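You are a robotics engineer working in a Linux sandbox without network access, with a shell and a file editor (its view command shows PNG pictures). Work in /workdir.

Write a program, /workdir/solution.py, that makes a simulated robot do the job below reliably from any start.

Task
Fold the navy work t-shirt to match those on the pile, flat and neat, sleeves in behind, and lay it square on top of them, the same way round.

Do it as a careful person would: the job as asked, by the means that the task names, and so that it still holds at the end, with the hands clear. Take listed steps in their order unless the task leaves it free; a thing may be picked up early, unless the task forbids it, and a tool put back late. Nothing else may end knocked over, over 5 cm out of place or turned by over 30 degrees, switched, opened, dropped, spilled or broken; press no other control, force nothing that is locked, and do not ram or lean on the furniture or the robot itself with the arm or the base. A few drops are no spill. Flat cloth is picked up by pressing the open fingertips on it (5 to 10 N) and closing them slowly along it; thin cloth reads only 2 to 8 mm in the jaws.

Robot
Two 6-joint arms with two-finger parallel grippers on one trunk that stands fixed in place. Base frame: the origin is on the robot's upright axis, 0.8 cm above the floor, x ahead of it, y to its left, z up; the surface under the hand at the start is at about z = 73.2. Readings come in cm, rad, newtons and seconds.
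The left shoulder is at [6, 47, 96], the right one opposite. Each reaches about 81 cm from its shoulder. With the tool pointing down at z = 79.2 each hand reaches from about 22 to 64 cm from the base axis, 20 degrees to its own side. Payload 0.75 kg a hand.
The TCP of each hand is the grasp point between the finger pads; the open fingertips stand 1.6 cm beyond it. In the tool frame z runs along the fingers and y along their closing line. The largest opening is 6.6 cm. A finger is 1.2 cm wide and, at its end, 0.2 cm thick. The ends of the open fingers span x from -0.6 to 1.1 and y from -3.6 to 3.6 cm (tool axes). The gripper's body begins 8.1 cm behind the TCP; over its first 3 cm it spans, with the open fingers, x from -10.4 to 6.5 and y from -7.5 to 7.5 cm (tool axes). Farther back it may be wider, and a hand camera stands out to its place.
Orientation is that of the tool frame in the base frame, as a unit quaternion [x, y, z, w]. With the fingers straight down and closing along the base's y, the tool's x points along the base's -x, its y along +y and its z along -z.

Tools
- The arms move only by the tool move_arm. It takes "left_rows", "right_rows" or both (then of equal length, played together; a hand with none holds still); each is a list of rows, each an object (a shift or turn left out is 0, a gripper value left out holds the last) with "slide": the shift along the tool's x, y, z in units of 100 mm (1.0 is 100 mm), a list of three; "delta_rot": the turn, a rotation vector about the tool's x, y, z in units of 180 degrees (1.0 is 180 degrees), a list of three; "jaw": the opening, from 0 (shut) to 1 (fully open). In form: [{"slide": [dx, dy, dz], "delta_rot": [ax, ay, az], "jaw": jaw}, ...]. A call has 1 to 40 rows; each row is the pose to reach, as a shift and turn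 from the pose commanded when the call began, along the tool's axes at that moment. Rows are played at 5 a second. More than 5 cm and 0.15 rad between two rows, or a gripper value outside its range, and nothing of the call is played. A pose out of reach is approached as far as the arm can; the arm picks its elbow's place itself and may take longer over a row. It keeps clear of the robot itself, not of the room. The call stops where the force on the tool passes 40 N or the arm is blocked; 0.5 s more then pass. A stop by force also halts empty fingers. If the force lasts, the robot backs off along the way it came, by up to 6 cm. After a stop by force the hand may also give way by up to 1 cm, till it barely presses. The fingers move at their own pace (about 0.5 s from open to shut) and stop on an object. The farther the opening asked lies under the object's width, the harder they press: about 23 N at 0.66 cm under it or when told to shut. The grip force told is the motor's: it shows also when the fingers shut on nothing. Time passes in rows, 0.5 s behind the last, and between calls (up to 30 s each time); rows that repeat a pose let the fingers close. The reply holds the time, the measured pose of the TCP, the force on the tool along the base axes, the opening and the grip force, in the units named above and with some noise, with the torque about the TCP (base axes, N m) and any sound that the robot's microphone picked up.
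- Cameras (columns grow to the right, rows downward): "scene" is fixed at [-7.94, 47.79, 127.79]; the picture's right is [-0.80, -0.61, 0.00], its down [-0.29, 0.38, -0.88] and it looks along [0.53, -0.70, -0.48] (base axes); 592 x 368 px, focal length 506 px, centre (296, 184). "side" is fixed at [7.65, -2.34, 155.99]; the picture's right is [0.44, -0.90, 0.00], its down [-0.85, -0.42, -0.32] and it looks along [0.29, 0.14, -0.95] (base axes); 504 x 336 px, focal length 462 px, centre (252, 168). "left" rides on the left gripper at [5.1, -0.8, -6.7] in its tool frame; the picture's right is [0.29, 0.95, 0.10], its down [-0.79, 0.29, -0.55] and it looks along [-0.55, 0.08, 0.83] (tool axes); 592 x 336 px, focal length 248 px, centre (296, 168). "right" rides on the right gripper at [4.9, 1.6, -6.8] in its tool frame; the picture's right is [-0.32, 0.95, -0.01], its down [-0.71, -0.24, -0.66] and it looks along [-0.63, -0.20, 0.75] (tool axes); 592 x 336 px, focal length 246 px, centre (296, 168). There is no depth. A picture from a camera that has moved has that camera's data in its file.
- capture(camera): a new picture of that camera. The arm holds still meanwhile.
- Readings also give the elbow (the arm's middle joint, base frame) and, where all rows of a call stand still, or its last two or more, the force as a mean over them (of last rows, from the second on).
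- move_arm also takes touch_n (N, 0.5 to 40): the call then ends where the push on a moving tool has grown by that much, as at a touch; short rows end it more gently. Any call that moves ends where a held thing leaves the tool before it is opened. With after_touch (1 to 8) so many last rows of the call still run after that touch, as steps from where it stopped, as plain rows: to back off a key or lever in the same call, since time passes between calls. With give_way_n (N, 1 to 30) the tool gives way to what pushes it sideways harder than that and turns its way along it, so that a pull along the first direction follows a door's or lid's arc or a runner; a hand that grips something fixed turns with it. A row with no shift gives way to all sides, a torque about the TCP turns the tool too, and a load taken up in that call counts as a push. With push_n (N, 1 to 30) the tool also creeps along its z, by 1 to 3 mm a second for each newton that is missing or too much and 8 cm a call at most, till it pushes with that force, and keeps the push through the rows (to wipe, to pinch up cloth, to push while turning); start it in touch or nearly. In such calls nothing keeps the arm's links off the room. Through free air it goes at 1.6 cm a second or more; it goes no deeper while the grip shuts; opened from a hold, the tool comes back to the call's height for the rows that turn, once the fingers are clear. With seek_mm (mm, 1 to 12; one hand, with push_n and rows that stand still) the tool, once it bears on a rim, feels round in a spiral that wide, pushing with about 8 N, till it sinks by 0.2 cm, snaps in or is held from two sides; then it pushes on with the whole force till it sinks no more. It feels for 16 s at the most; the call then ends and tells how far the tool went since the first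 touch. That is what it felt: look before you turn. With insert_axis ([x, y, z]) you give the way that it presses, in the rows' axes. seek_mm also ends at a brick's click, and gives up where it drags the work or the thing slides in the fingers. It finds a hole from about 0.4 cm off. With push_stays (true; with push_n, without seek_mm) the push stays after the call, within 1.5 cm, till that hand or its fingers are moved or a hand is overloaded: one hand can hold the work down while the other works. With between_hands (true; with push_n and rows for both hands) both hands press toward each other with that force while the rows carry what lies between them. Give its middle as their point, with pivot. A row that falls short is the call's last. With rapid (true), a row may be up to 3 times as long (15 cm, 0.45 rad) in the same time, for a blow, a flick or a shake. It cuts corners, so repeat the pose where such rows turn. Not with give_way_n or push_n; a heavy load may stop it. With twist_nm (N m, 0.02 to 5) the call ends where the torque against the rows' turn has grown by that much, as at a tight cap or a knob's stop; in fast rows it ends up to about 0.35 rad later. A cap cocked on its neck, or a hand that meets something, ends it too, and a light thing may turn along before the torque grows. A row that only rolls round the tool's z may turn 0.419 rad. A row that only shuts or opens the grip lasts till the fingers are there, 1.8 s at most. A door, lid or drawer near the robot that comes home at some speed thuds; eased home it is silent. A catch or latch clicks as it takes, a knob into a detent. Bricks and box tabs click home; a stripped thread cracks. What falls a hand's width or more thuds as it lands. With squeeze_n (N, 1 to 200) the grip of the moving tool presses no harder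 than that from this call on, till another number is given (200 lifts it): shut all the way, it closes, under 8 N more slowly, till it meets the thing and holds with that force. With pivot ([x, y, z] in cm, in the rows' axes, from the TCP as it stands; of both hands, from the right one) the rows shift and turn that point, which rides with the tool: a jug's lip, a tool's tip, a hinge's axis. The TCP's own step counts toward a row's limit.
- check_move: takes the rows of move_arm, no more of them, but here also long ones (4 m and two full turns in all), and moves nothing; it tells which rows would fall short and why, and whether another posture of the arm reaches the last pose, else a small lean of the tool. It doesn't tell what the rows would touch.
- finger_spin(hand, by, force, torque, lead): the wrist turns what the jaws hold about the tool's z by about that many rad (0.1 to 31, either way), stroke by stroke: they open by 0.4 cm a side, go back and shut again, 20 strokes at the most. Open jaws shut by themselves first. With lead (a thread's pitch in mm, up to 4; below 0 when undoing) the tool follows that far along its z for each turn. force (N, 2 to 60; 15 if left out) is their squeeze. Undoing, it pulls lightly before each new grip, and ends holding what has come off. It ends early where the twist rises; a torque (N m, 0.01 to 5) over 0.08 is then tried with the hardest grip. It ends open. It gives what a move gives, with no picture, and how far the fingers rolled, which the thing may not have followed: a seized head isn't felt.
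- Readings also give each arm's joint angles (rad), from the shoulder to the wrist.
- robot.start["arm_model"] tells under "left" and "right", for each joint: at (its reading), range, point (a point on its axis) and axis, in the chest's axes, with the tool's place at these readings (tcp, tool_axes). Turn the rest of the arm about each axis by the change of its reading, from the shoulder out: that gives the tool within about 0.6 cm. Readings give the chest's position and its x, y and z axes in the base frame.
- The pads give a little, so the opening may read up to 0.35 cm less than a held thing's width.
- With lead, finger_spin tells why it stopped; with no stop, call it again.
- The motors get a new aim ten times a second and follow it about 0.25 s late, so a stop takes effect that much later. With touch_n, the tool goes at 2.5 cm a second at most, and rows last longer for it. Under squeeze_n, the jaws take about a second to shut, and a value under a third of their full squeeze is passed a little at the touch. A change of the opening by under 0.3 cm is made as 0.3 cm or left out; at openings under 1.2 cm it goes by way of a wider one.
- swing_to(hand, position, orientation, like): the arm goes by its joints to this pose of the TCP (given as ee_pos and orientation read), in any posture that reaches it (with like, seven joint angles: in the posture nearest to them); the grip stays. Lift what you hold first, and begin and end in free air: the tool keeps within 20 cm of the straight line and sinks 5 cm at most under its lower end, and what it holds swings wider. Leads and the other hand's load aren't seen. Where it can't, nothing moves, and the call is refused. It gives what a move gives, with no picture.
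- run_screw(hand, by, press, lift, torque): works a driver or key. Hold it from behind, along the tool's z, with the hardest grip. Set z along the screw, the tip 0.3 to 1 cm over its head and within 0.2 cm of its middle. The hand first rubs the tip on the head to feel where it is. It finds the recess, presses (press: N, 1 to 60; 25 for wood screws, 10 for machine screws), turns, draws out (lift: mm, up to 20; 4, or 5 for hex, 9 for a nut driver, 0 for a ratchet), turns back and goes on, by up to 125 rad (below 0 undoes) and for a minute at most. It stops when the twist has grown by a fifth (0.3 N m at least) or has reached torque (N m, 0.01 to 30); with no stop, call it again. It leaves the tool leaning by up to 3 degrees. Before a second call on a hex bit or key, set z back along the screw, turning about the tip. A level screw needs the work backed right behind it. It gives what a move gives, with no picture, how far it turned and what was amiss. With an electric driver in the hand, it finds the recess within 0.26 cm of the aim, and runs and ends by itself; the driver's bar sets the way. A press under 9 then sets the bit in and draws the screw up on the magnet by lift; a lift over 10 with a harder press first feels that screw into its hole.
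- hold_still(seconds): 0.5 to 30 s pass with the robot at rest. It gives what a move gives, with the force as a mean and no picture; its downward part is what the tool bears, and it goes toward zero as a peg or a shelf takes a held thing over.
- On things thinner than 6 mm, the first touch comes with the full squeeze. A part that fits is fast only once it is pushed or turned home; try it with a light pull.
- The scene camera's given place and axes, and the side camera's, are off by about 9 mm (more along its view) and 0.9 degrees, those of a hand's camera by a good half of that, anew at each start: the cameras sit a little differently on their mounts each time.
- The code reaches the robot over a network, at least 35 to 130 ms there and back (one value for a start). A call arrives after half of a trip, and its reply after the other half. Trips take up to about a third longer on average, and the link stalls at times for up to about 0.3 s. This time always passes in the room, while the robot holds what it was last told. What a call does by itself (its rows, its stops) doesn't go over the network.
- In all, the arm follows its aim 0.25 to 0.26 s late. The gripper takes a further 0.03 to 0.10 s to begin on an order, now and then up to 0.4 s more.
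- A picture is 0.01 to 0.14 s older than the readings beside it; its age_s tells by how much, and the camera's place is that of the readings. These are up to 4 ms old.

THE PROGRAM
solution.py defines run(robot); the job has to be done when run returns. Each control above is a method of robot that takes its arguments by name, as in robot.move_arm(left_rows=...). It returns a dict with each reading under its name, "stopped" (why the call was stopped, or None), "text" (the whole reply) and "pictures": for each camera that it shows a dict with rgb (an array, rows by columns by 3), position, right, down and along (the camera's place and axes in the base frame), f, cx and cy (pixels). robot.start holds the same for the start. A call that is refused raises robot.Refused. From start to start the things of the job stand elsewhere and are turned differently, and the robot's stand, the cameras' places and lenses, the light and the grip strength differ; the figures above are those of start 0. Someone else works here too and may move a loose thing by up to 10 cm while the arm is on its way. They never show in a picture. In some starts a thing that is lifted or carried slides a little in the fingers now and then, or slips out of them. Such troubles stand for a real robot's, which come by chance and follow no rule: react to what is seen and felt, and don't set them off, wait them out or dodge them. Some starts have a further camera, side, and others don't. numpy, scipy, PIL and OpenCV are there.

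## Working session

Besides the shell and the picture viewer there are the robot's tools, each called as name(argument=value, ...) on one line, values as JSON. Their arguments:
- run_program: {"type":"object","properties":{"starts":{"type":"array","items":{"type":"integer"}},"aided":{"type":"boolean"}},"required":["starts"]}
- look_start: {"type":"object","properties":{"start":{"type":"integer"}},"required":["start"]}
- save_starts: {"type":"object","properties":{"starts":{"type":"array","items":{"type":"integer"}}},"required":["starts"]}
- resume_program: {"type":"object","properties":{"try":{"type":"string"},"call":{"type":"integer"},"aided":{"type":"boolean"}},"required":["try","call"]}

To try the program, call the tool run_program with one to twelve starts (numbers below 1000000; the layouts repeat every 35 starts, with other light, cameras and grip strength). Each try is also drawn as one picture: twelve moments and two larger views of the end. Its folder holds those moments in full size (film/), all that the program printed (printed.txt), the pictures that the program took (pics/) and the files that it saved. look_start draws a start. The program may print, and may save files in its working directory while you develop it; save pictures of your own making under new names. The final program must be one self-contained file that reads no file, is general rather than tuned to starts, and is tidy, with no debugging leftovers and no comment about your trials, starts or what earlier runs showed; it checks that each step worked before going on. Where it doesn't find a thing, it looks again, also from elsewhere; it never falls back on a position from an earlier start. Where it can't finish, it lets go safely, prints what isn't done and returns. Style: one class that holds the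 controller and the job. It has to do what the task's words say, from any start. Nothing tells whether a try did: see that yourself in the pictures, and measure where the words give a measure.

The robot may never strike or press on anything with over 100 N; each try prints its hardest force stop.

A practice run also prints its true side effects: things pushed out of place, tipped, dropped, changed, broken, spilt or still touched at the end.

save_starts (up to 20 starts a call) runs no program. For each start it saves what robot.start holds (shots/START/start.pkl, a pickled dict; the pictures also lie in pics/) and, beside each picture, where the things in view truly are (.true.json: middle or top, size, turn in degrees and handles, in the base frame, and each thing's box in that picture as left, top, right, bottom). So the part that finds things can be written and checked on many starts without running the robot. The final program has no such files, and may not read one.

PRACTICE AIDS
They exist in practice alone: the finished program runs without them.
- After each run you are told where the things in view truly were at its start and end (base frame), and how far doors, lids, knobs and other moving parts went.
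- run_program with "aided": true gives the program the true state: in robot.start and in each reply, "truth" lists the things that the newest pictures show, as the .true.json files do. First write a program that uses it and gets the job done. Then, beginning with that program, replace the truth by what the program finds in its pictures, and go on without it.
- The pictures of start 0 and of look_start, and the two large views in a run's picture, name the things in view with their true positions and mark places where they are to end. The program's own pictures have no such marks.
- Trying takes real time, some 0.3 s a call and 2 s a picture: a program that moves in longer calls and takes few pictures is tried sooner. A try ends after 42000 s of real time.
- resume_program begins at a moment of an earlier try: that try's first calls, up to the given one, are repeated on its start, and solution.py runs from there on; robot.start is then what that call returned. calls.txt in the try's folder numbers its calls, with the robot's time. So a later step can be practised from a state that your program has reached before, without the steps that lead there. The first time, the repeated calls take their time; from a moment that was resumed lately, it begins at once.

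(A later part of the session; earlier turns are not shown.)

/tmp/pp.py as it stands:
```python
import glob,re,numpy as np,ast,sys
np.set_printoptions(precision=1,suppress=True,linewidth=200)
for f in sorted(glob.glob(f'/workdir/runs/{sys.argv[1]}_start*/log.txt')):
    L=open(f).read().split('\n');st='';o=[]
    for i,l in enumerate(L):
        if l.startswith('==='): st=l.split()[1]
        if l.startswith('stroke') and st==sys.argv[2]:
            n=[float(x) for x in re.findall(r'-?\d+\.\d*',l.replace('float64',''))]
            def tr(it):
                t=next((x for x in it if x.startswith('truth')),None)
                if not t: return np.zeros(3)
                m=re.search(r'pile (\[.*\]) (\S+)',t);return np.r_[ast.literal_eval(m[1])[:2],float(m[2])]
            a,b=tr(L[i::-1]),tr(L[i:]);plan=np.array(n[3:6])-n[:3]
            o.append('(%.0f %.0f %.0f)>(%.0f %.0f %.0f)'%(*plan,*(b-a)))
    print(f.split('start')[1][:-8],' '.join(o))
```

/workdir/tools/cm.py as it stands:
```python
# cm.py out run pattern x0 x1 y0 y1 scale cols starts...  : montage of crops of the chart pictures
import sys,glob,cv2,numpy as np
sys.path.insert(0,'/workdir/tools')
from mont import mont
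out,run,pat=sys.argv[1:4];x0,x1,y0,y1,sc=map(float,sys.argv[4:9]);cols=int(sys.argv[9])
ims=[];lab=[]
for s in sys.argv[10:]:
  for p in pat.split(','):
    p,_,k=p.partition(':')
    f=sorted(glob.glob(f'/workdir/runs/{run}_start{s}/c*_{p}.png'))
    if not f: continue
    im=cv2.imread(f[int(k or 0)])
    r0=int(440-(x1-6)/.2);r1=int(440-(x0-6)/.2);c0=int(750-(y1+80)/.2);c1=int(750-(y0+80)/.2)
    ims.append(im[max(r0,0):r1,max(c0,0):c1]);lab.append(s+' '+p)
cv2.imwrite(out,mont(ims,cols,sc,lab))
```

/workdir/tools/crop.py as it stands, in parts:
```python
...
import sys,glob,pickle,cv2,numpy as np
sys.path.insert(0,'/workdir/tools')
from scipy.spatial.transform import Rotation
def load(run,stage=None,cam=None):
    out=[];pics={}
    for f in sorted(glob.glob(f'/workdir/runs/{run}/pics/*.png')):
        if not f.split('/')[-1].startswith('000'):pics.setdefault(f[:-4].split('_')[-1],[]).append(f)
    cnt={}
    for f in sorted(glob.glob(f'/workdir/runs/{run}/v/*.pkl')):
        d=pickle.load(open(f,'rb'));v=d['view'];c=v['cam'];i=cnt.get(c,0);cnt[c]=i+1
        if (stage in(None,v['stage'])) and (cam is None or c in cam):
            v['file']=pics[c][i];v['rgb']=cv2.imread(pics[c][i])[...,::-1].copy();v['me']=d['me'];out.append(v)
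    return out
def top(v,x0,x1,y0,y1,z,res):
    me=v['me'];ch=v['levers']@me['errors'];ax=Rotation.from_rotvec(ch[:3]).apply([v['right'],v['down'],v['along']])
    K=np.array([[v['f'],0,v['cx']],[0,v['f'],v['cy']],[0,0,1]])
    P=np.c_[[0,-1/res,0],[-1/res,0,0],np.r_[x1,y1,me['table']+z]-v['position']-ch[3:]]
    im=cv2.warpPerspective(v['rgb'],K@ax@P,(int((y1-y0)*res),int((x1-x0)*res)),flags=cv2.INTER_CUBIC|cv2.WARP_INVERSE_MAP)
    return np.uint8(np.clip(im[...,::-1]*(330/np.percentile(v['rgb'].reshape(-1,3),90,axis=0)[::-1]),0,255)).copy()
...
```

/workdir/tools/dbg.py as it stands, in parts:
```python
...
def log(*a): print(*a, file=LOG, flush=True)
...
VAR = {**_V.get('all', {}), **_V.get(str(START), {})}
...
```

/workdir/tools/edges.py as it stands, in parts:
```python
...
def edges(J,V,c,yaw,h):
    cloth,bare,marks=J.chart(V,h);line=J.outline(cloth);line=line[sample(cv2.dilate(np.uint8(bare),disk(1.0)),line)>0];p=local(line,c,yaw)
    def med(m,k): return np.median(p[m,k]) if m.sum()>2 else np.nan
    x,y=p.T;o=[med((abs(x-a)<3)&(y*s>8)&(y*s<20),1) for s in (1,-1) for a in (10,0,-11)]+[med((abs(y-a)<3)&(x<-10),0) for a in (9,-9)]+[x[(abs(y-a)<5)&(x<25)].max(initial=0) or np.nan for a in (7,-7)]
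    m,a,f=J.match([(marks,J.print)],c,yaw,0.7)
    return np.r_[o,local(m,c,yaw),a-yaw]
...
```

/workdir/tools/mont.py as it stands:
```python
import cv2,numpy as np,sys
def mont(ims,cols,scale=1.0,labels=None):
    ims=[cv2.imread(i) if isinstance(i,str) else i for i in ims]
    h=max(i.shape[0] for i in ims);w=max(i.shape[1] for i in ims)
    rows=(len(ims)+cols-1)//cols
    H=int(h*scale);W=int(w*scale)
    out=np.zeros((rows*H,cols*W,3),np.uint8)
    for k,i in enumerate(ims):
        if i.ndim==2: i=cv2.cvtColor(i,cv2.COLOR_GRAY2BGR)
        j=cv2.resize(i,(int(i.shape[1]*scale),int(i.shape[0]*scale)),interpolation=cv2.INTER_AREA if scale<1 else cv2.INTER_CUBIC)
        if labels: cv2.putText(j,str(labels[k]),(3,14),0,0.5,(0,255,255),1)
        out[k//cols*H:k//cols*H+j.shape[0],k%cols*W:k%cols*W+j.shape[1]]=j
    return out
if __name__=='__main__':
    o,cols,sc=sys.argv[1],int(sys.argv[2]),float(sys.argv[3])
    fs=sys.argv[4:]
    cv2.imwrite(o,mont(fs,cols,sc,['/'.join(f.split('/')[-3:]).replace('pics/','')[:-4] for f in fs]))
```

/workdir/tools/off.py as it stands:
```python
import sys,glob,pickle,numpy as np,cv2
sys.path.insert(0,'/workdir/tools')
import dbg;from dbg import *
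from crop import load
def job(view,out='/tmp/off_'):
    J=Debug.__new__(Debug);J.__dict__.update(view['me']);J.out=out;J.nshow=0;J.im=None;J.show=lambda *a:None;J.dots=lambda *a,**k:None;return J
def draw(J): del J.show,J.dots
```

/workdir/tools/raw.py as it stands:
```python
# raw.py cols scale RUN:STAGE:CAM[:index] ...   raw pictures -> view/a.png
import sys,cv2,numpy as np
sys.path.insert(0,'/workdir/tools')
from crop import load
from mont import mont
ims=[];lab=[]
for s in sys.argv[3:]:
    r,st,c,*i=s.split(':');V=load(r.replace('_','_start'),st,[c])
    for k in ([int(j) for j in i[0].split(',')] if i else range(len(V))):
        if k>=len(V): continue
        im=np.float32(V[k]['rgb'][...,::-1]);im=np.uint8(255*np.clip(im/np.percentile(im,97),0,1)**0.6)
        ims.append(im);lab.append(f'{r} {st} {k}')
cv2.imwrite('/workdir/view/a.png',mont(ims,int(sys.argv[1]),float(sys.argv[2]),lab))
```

```bash
cd /workdir && python3 - <<'E'
s=open('tools/crop.py').read()
s=s.replace("v['me']=d['me'];out.append(v)","""v['me']=m=d['me'];out.append(v)
            if 'fold' not in v['things'] and m['pile'] and m['height']: v['things']['fold']=dict(centre=[*m['pile'][0],m['table']+3.0],yaw=m['pile'][1]-90)""")
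open('tools/crop.py','w').write(s)
E
cat > tools/sum.sh <<'E'
#!/bin/bash
# sum.sh RUN : key lines, edges, packet picture
cd /workdir; S=$(ls -d runs/$1_start* | sed 's/.*start//' | sort -n)
for s in $S; do echo -n "#$s "; grep -h '^VAR {.[a-z]\|^PINCH\|^span\|^inspect\|^SEARCH\|^TROUBLE\|^table\|^moved [a-z]* [1-9]\|Error' runs/$1_start$s/log.txt | tr -d "'{}:,()[]" | sed 's/left //; s/right //; s/\([0-9]\.[0-9][0-9]\)[0-9]*/\1/g; s/PINCH \(...\)[a-z]*/\1/; s/^table.*edge *[^ ]* */edge /; s/\(0\.[0-9]*\) \([0-9]*\)\.[0-9]\b/\1\/\2/g; s/^span [^ ]*/len/; s/inspect beyond\( [^ ]*\).*/bey\1/' | tr '\n' ';'; echo; done
python3 tools/edges.py $1 | cut -c1-${W:-82}
python3 tools/pk.py ${C:-4} $(for s in $S; do echo $1_$s:check:right:0; done)
E
chmod +x tools/sum.sh; python3 tools/edges.py 038 | cut -c1-82; python3 tools/pk.py 5 $(for s in 215 220 256 292 84 159 203 276 352; do echo 038_$s:check:right:0; done)
```

```text
      left(col mid fold)  right(col mid fold) bottom(l r) tips(l r) print x y a | 
  84  14.7  13.9  12.8 -14.1 -13.8 -13.5 -17.5 -17.1  17.1  17.0  -0.6   0.9   1.4
 159  15.0  15.0  14.8 -14.5   nan   nan -18.0 -16.9  17.4  18.3  -0.4   1.2   4.9
 203  15.2  14.9  13.8 -14.3 -14.1 -13.4 -18.2 -17.3  16.4  17.2  -0.5   2.6   6.1
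 215  13.6  15.1   nan -13.9 -14.2   nan -18.4 -18.7  18.2  18.7   0.4   0.7   6.4
 220  15.2  15.3   nan -14.4 -14.5   nan -21.3   nan  17.5  18.3   0.4   0.9  -1.4
 256  14.6  15.3  14.7 -13.6 -14.0   nan -19.2 -18.4  18.4  18.1   0.6   0.6  -1.4
 276  14.7  15.3  14.5 -14.1 -14.5 -14.3 -17.9 -17.8  16.7  17.1  -0.2   1.2   0.9
 292  15.4  14.5  13.6 -13.6 -13.7 -13.8 -16.2 -16.7  16.6  18.3  -2.8   0.5   2.4
 352  13.8  14.2  14.0 -14.5 -15.7   nan -19.7 -17.5  17.3  18.3   0.1   1.1  -1.6
mean  14.7  15.0  14.0 -14.1 -14.1 -13.6 -18.2 -17.4  17.3  18.3  -0.2   0.9   1.4
 std   0.6   0.5   0.6   0.3   0.6   0.4   1.4   0.7   0.7   0.6   1.0   0.6   3.0
```

View /workdir/view/a.png

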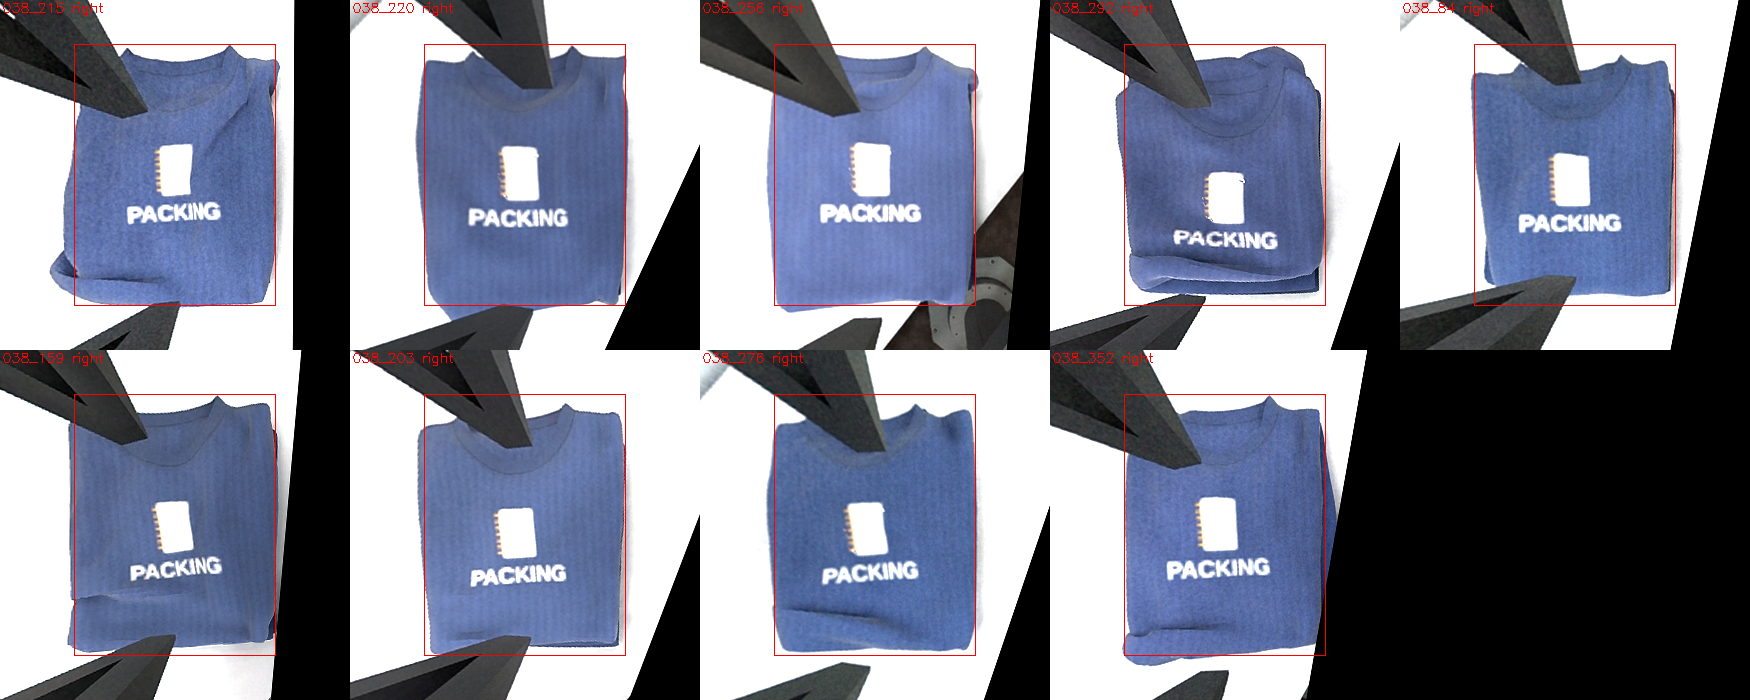

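```bash
cd /workdir && python3 tools/crop.py 22 80 -32 40 0.8 5.2 5 $(for s in 215 220 256 292 84; do echo 038_$s:sides:left:0; done) $(for s in 215 220 256 292 84; do echo 038_$s:sides:left:1; done) $(for s in 159 203 276 352 352; do echo 038_$s:sides:left:0; done) $(for s in 159 203 276 352 352; do echo 038_$s:sides:left:1; done)
```

```text
(no output)
```

View /workdir/view/a.png

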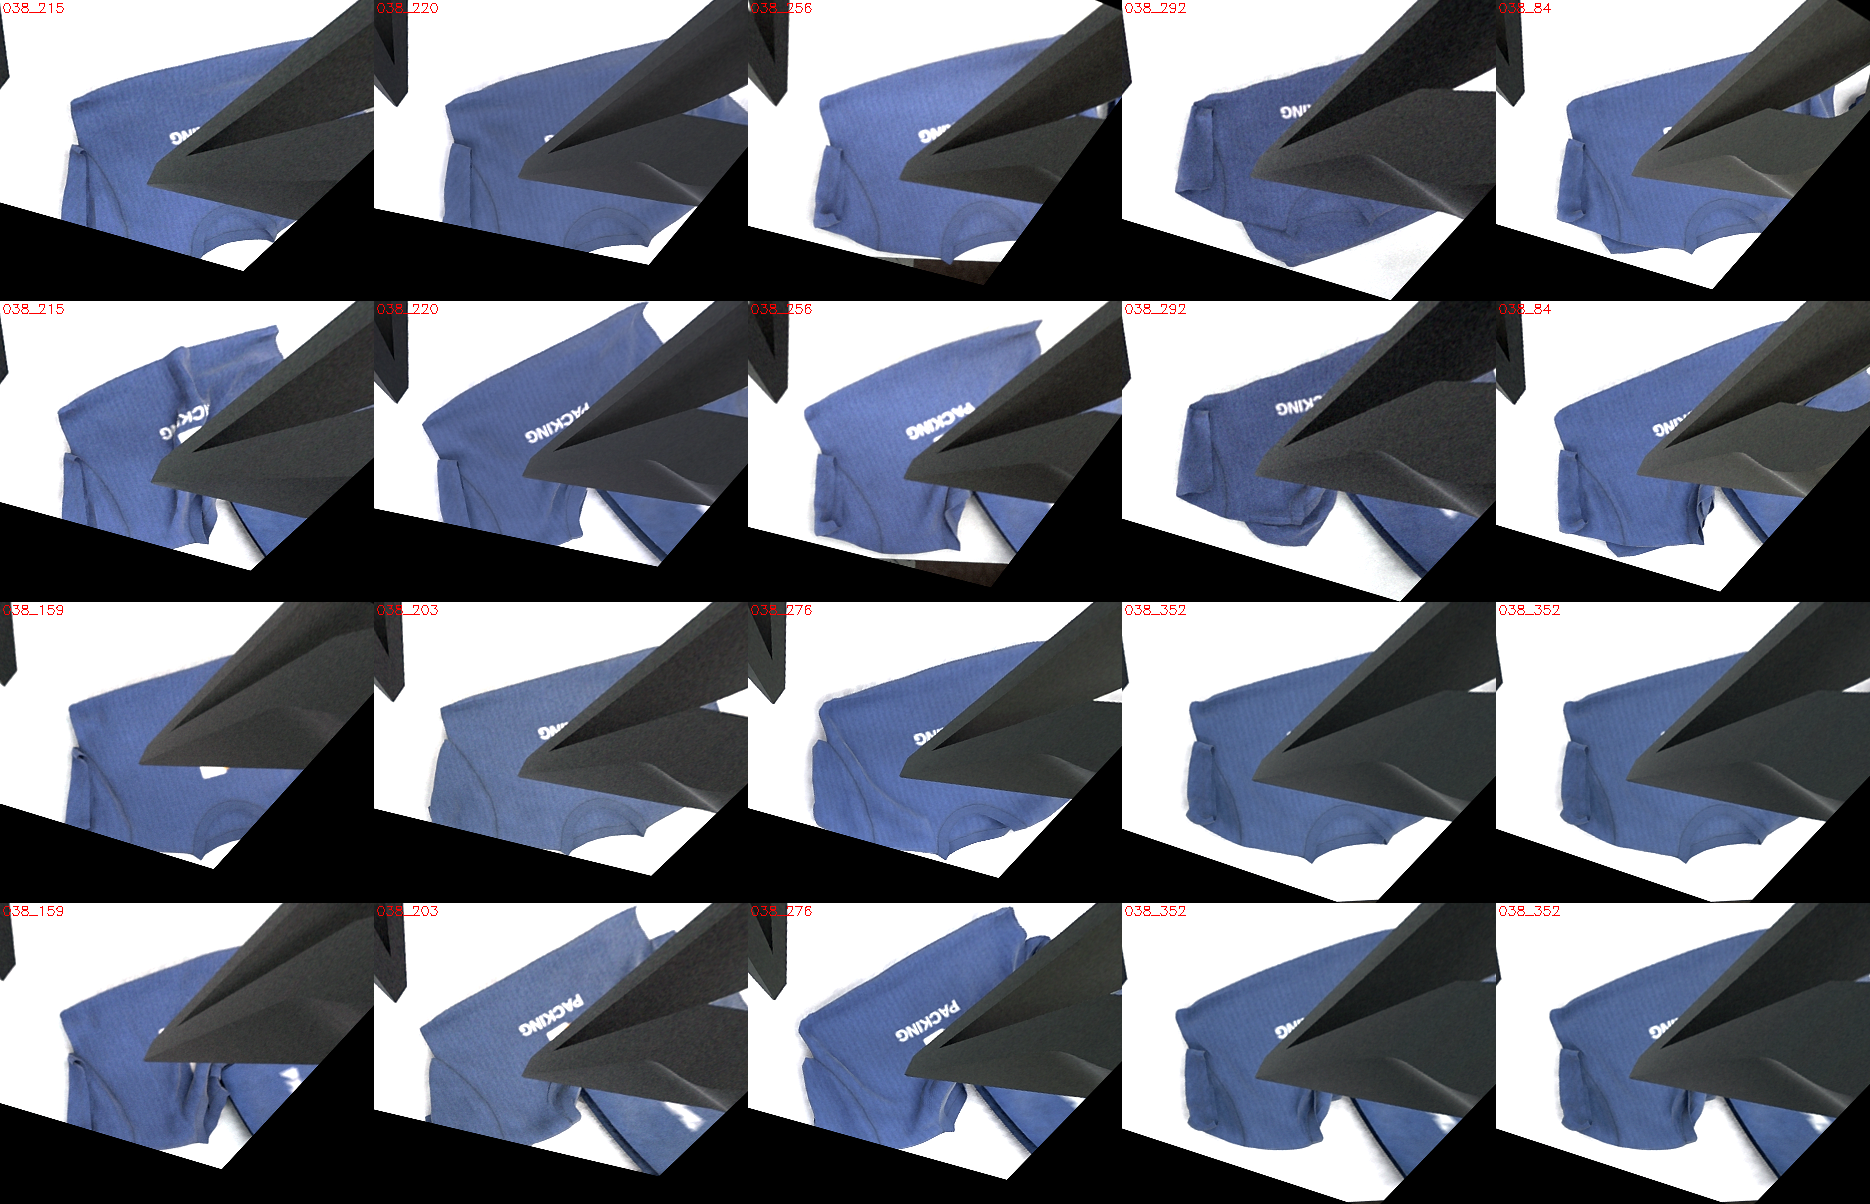

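```bash
cd /workdir && cat > /tmp/h.py <<'E'
import sys;sys.path.insert(0,'/workdir/tools')
from crop import *
from mont import mont
# views of a box round the pile / hanging shirt from the fixed cameras
def proj(v,P):
    ch=v['levers']@v['me']['errors'];ax=Rotation.from_rotvec(ch[:3]).apply([v['right'],v['down'],v['along']]);q=(np.array(P)-v['position']-ch[3:])@ax.T
    return q[:,:2]/q[:,2:]*v['f']+[v['cx'],v['cy']]
ims=[];lab=[]
for s in sys.argv[3:]:
    r,c,i=s.split(':');V=load(r.replace('_','_start'),'sides',[c])
    if not V: continue
    v=V[int(i)];m=v['me'];im=np.float32(v['rgb'][...,::-1]);im=np.uint8(255*np.clip(im/np.percentile(im,97),0,1)**0.6)
    ims.append(cv2.resize(im,(560,350)));lab.append(s)
cv2.imwrite('/workdir/view/a.png',mont(ims,int(sys.argv[1]),float(sys.argv[2]),lab))
E
python3 /tmp/h.py 4 0.85 $(for s in 215 220 256 84 159 203 276 352; do echo 038_$s:scene:0 038_$s:side:2; done)
```

```text
(no output)
```

View /workdir/view/a.png

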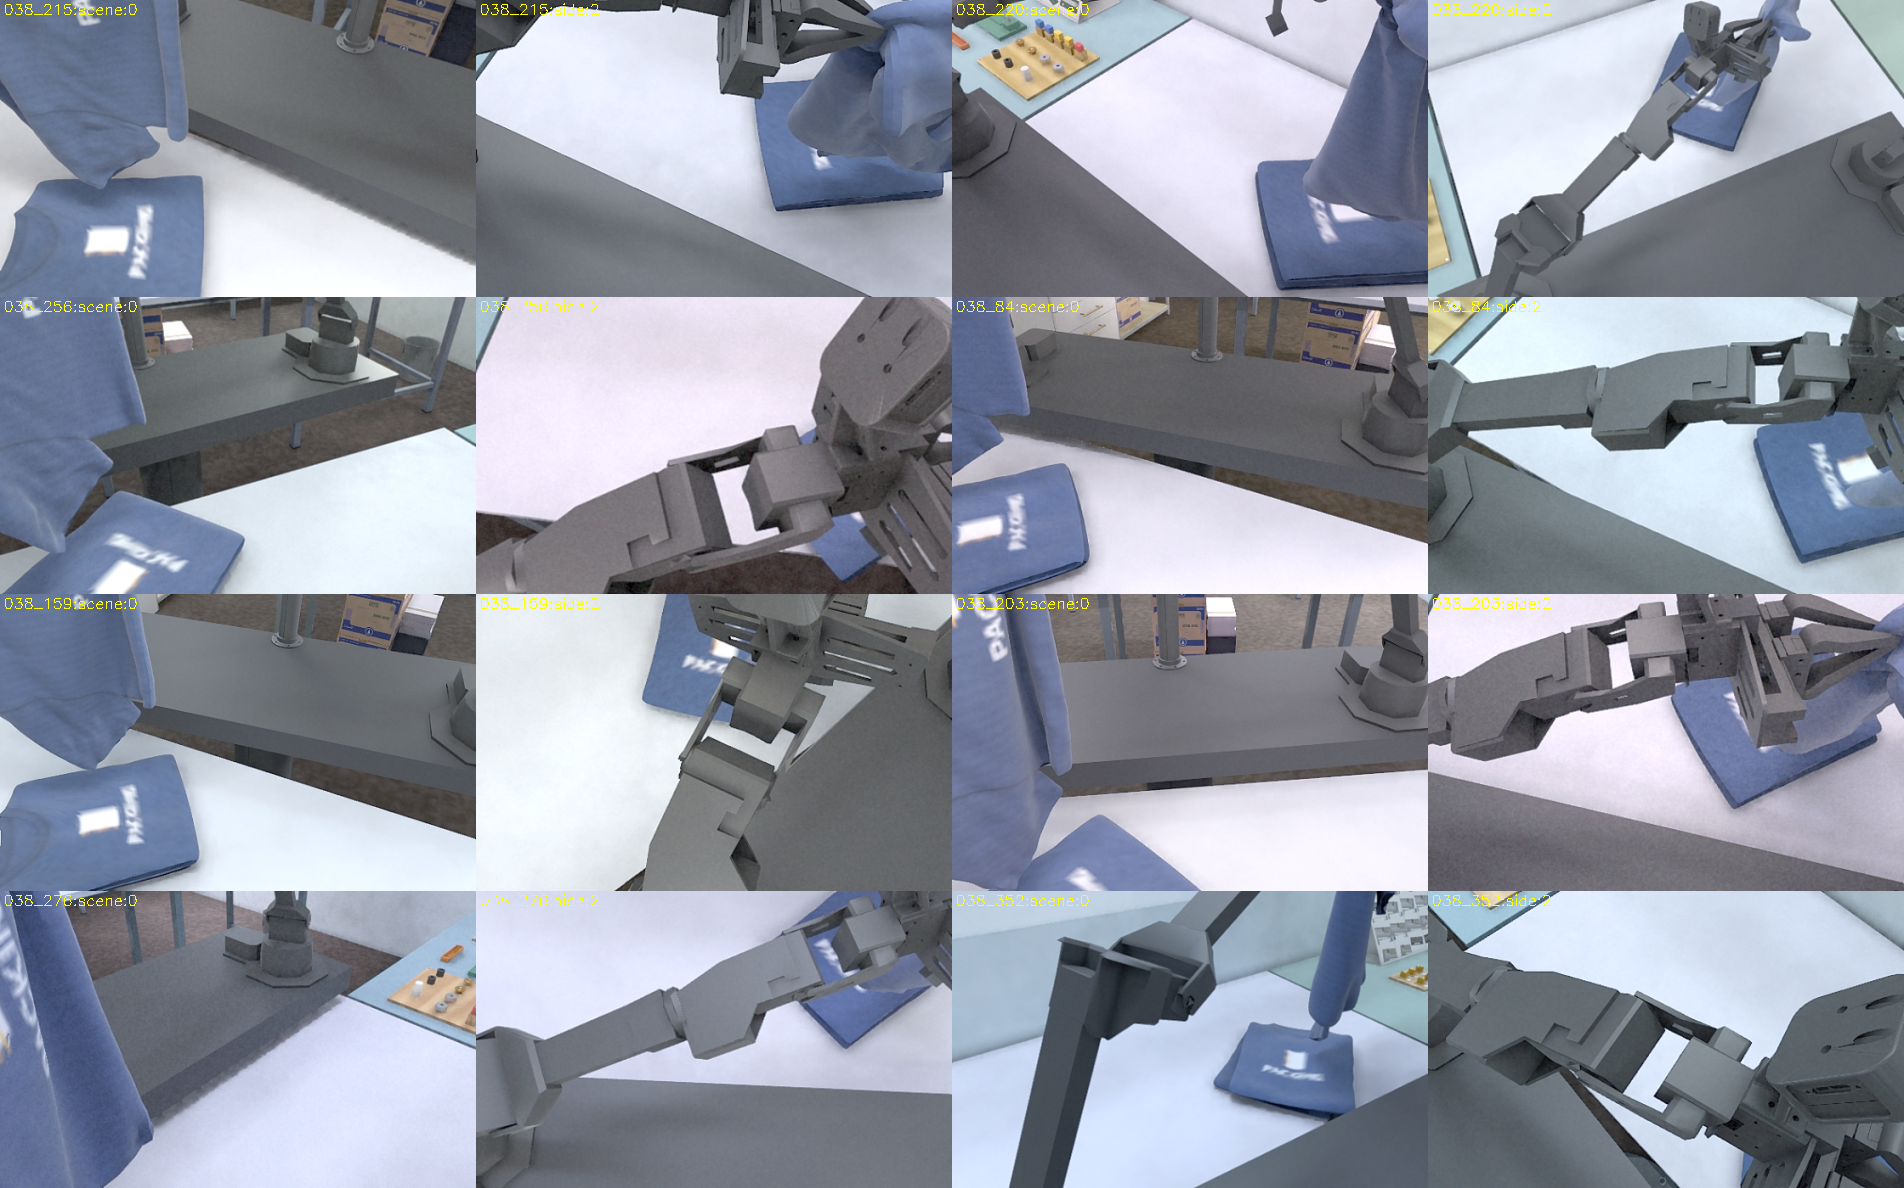

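```bash
cd /workdir && python3 tools/cm.py view/b.png 038 half:0 15 80 -35 45 0.9 5 215 220 256 292 84 159 203 276 352 94; python3 tools/raw.py 3 0.9 038_94:half:left:2 038_94:half:right:2 038_292:spread:left:1; grep -h '^moved' runs/038_start94/log.txt | head -5; sed -n '/=== spread/,/PINCH spread 2/p' runs/038_start292/log.txt | cut -d'|' -f1,2 | cut -c1-120; grep '^calib' runs/038_start*/log.txt | cut -c15-
```

```text
moved left 0 depth 0.2
moved right 0 depth 0.2
moved left 0 depth 0.2
moved right 914 depth 4.8
moved left 0 depth 0.2
=== spread t=37.2 real=38 #42
[ 40 t=39.3 #43] | l [31.1 18.4 31.3] e=[-0. 0.2 -0.7] ln=15 F=[-4 3 -2] w=6.61/0 
corners {'left': array([28.24, 12.93]), 'right': array([ 32.69, -17.41])}
truth pile None 0 low 0
[ 42 t=41.9 #46] | l [28.8 12.9 10.8] e=[-0.1 0.3 -0.2] ln=0 F=[ 2 -2 1] w=3.99/0 
moved left 0 depth 0.3
moved right 0 depth 0.2
[ 45 t=43.0 #49] | l [28.9 12.9 1.9] e=[-0. 0.3 -0.1] ln=0 F=[0 0 1] w=3.99/0 
[ 57 t=44.1 #50] | l [28.7 13. 0. ] e=[-0.2 0.6 -0.1] ln=0 F=[-3 4 8] w=3.99/0 
[ 71 t=45.3 #51] | l [28.8 12.7 -0. ] e=[-0.1 0.3 -0.2] ln=0 F=[-2 1 6] w=0.0/26 
[ 86 t=46.5 #52] | l [28.4 13.3 1.5] e=[-0.5 0.9 -1.6] ln=0 F=[ 1 -1 -2] w=0.0/26 
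PINCH spread 0 {'left': (0.0, 26.1), 'right': (0.15, 33.1)}
[ 102 t=47.7 #53] | l [28.8 12.7 1.2] e=[-0.1 0.3 -0.4] ln=0 F=[0 1 1] w=3.99/0
[ 117 t=48.8 #54] | l [28.4 13.4 9.4] e=[-0.5 0.8 -1.6] ln=0 F=[ 0 0 -1] w=5.28/0
[ 130 t=49.8 #55] | l [28.7 12.9 1.9] e=[-0.2 0.3 -0.1] ln=0 F=[ 0 -2 1] w=5.28/0
[ 146 t=50.9 #56] | l [28.7 12.9 -0. ] e=[-0.4 0.5 -0.2] ln=0 F=[-3 4 7] w=5.28/0
[ 157 t=51.6 #57] | l [28.7 12.8 -0.1] e=[-0.3 0.3 0.1] ln=0 F=[-4 4 10] w=5.28/0
[ 173 t=52.8 #58] | l [28.9 12.5 -0.1] e=[-0.1 0.1 0.1] ln=0 F=[-1 1 10] w=0.0/26
[ 189 t=53.9 #59] | l [28.5 13.1 1.5] e=[-0.5 0.7 -1.4] ln=0 F=[ 2 -1 -2] w=0.0/26
PINCH spread 1 {'left': (0.0, 25.9)}
[ 205 t=55.2 #60] | l [28.8 12.8 1. ] e=[-0.2 0.4 -0.4] ln=0 F=[0 1 2] w=3.99/0
[ 220 t=56.3 #61] | l [28.5 13.4 9.4] e=[-0.4 0.8 -1.6] ln=0 F=[ 0 0 -2] w=6.61/0
[ 231 t=57.2 #62] | l [28.9 12.7 1.8] e=[-0. 0.1 -0.2] ln=0 F=[0 0 0] w=6.61/0
[ 247 t=58.4 #63] | l [28.9 12.6 0. ] e=[ 0. 0.1 -0.1] ln=0 F=[ 1 -1 4] w=6.57/0
[ 258 t=59.1 #64] | l [29. 12.5 -0. ] e=[ 0.1 -0. 0.4] ln=0 F=[-3 3 16] w=6.57/0
[ 343 t=64.8 #65] | l [29.1 12.1 -0. ] e=[ 0.2 -0.4 0.4] ln=0 F=[ 0 1 14] w=0.42/8
[ 361 t=66.0 #66] | l [28.5 12.9 1.3] e=[-0.4 0.4 -1.3] ln=0 F=[ 2 -4 -2] w=0.34/6
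PINCH spread 2 {'left': (0.34, 5.7)}
159/log.txt:calibrated 1550 inliers 0.89 z [72.96 73.44 75.8 ]
203/log.txt:calibrated 1720 inliers 0.88 z [74.47 74.85 77.4 ]
215/log.txt:calibrated 1471 inliers 0.88 z [73.5  73.99 76.25]
220/log.txt:calibrated 1655 inliers 0.90 z [73.97 74.28 76.69]
256/log.txt:calibrated 1804 inliers 0.90 z [74.3  74.81 77.14]
276/log.txt:calibrated 1938 inliers 0.89 z [73.31 74.   76.13]
292/log.txt:calibrated 1954 inliers 0.87 z [73.23 73.77 75.91]
352/log.txt:calibrated 1533 inliers 0.89 z [73.79 74.29 76.66]
49/log.txt:calibrated 1173 inliers 0.90 z [73.23 73.68 76.3 ]
54/log.txt:calibrated 1614 inliers 0.87 z [73.06 73.55 76.06]
84/log.txt:calibrated 1576 inliers 0.88 z [73.14 73.72 75.98]
94/log.txt:calibrated 1749 inliers 0.89 z [73.17 73.53 75.74]
```

View /workdir/view/b.png

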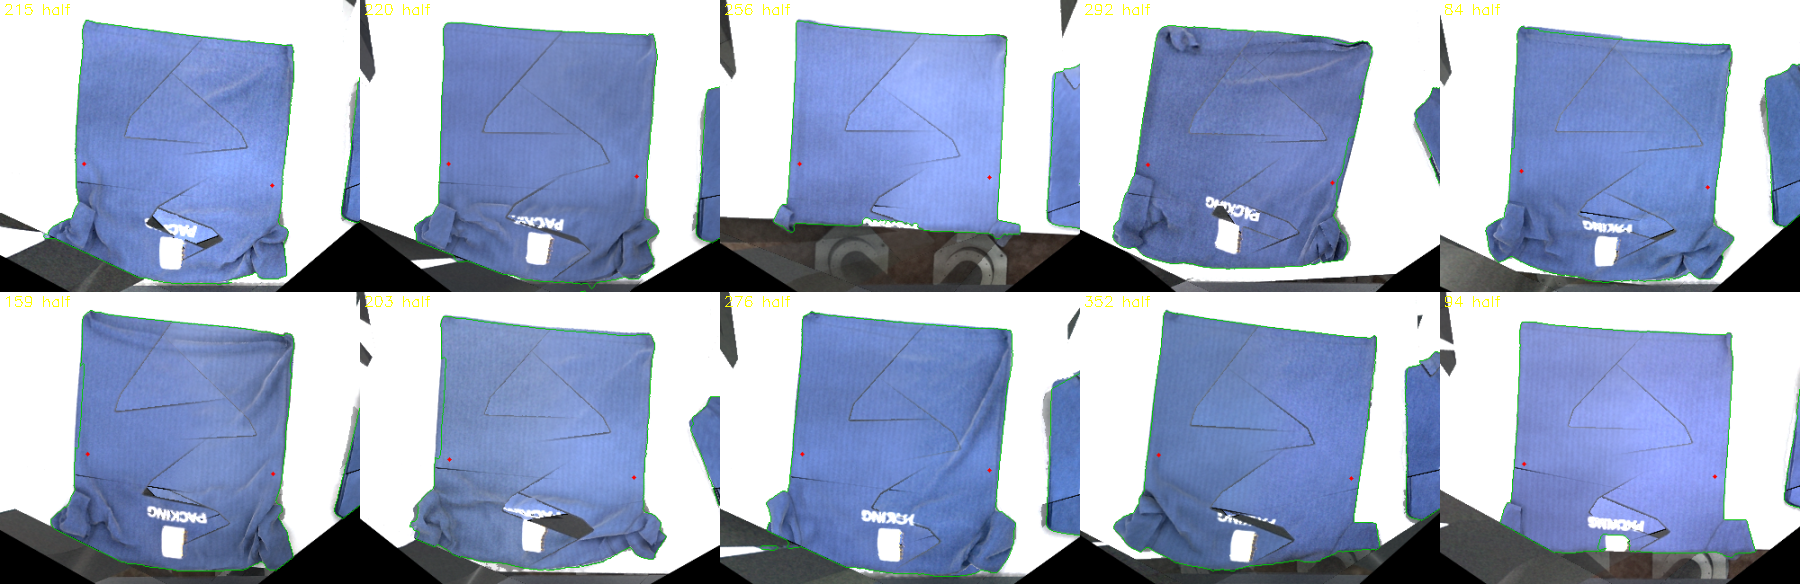

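View /workdir/view/a.png

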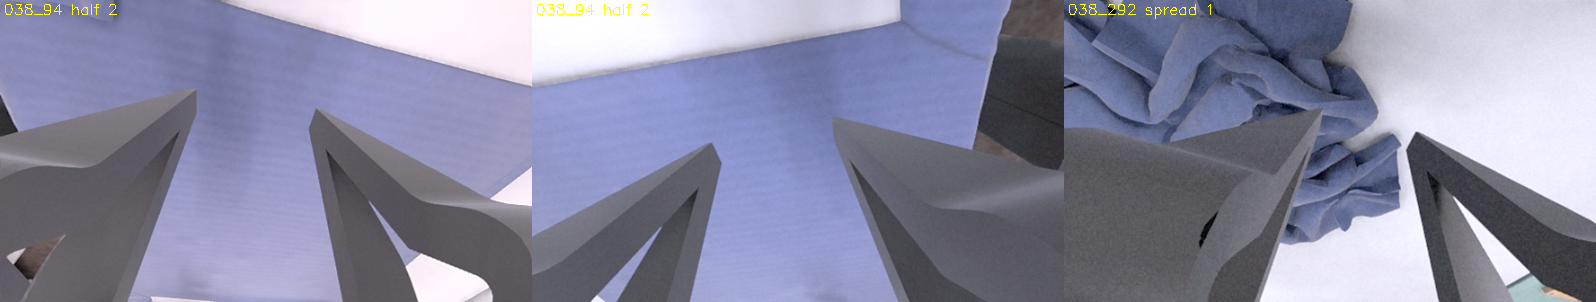

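```bash
cd /workdir && python3 tools/cm.py view/a.png 038 spread:0 10 65 -30 45 1.5 3 292 276 94; python3 tools/cm.py view/b.png 038 spread:2 10 65 -30 45 1.5 3 276; python3 -c "
import cv2,numpy as np;a=cv2.imread('view/a.png');b=cv2.imread('view/b.png');w=a.shape[1]//3;a[:,2*w:3*w]=b[:,:w];cv2.imwrite('view/a.png',a)"; grep '^corners' runs/038_start276/log.txt; grep '^pile\|^draw\|^stroke\|^===' runs/038_start352/log.txt | tr -d 'aray()' | cut -c1-150; python3 /tmp/pp.py 2>&1 | head -0
```

```text
corners {'left': array([18.  , 23.98]), 'right': array([25.82, -4.19])}
corners {'left': array([21.09, 28.95]), 'right': array([25.72, -4.06])}
=== suve t=0.0 el=0 #0
pile [ 54. , -36.4], np.flot640.0 [36.   27.82] [-0.26 -0.02] 150
=== oom t=38.0 el=38 #43
dw [ 54. , -36.4], np.flot640.0 [ 47.   -40.91]
pile [ 46.85 -41.36] -0.6 fit 1.49
=== sped t=46.4 el=47 #50
=== hlf t=72.4 el=292 #63
=== sides t=96.2 el=522 #81
=== fetch t=99.0 el=526 #85
pile [ 46.85 -41.36] -0.6 fit 1.47
stoke [ 46.85, -41.36], np.flot64-0.6 [ 50.67, -27.68], np.flot64-46.519999999999996 [ 38.99 -55.18  89.4   35.27 -31.65  43.48]
pile [ 51.62 -26.88] -44.3 fit 1.15
stoke [ 51.62, -26.88], np.flot64-44.31999999999999 [ 46.5, -22. ], np.flot64-58.0 [ 63.66 -43.18 135.68  54.34 -40.68 122.  ]
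pile [ 46.05 -22.15] -57.2 fit 1.12
=== sides t=131.0 el=968 #101
=== check t=168.4 el=1445 #122
=== etun t=174.5 el=1450 #130
stoke [ 46.05, -22.15], np.flot64-57.199999999999996 [ 56.02, -29.28], np.flot64-28.599999999999998 [ 28.4  -12.11 -57.2   35.72 -28.91 -28.6 ]
pile [ 58.42 -30.43] -30.6 fit 1.00
stoke [ 58.42, -30.43], np.flot64-30.599999999999998 [ 55.2, -35.8], np.flot641.7999999999999998 [  55.16  -12.34 -120.6    42.75  -22.28  -88.2 ]
pile [ 55.7 -36.1] -0.2 fit 1.10
```

View /workdir/view/a.png

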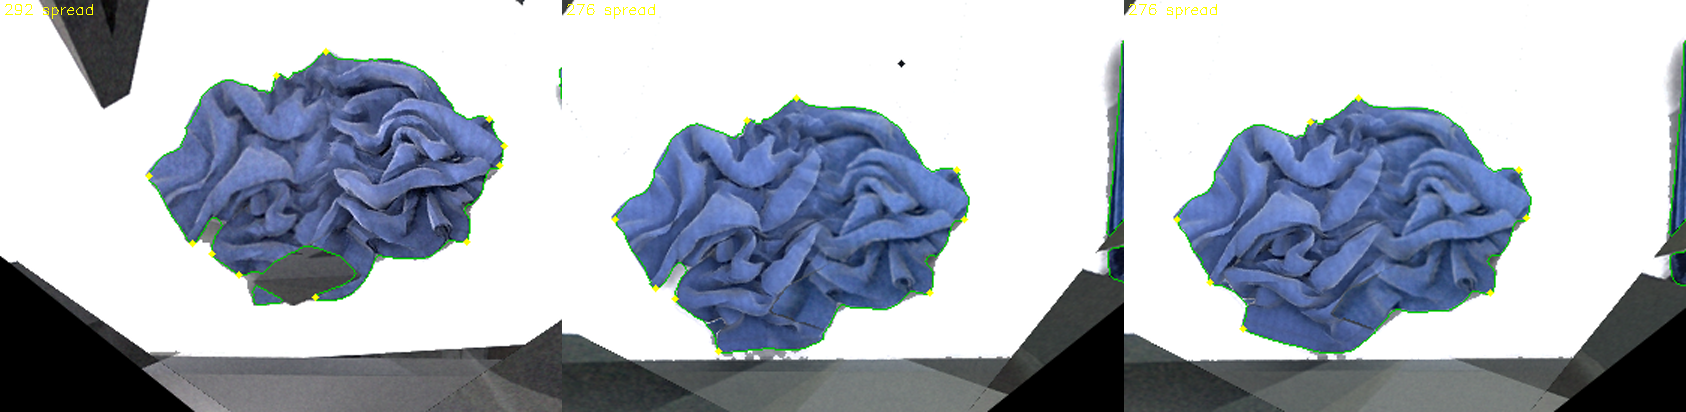

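```bash
cd /workdir && python3 tools/raw.py 3 1.0 038_352:fetch:right:0,1,2 038_352:sides:right:1 038_352:sides:side:1 038_352:sides:scene:0; ls runs/038_start352/film; grep -A3 'PINCH sides' runs/038_start352/log.txt | cut -c1-200
```

```text
00_0s.png
01_15s.png
02_33s.png
03_49s.png
04_70s.png
05_90s.png
06_102s.png
07_125s.png
08_154s.png
09_172s.png
10_192s.png
11_204s.png
PINCH sides 0 {'left': (0.66, 14.7), 'right': (0.49, 23.3)}
[ 1227 t=154.3 #114] | l [ 29.3 -16. 56.4] e=[ 0.7 -0.4 -2.1] ln=84 F=[ 0 5 -5] w=0.63/13 | r [ 44. -38.3 57.7] e=[ 0.2 1. -0.8] ln=38 F=[-3 3 -4] w=0.49/23
truth pile None 0 low 0
[ 1358 t=161.5 #117] | l [ 32.5 -13.5 7.7] e=[ 0.2 0.6 -1.2] ln=22 F=[-2 7 1] w=0.59/13 | r [ 46.2 -36.2 7.7] e=[-0.5 0.1 -1.3] ln=0 F=[ 4 1 -2] w=0.49/23
```

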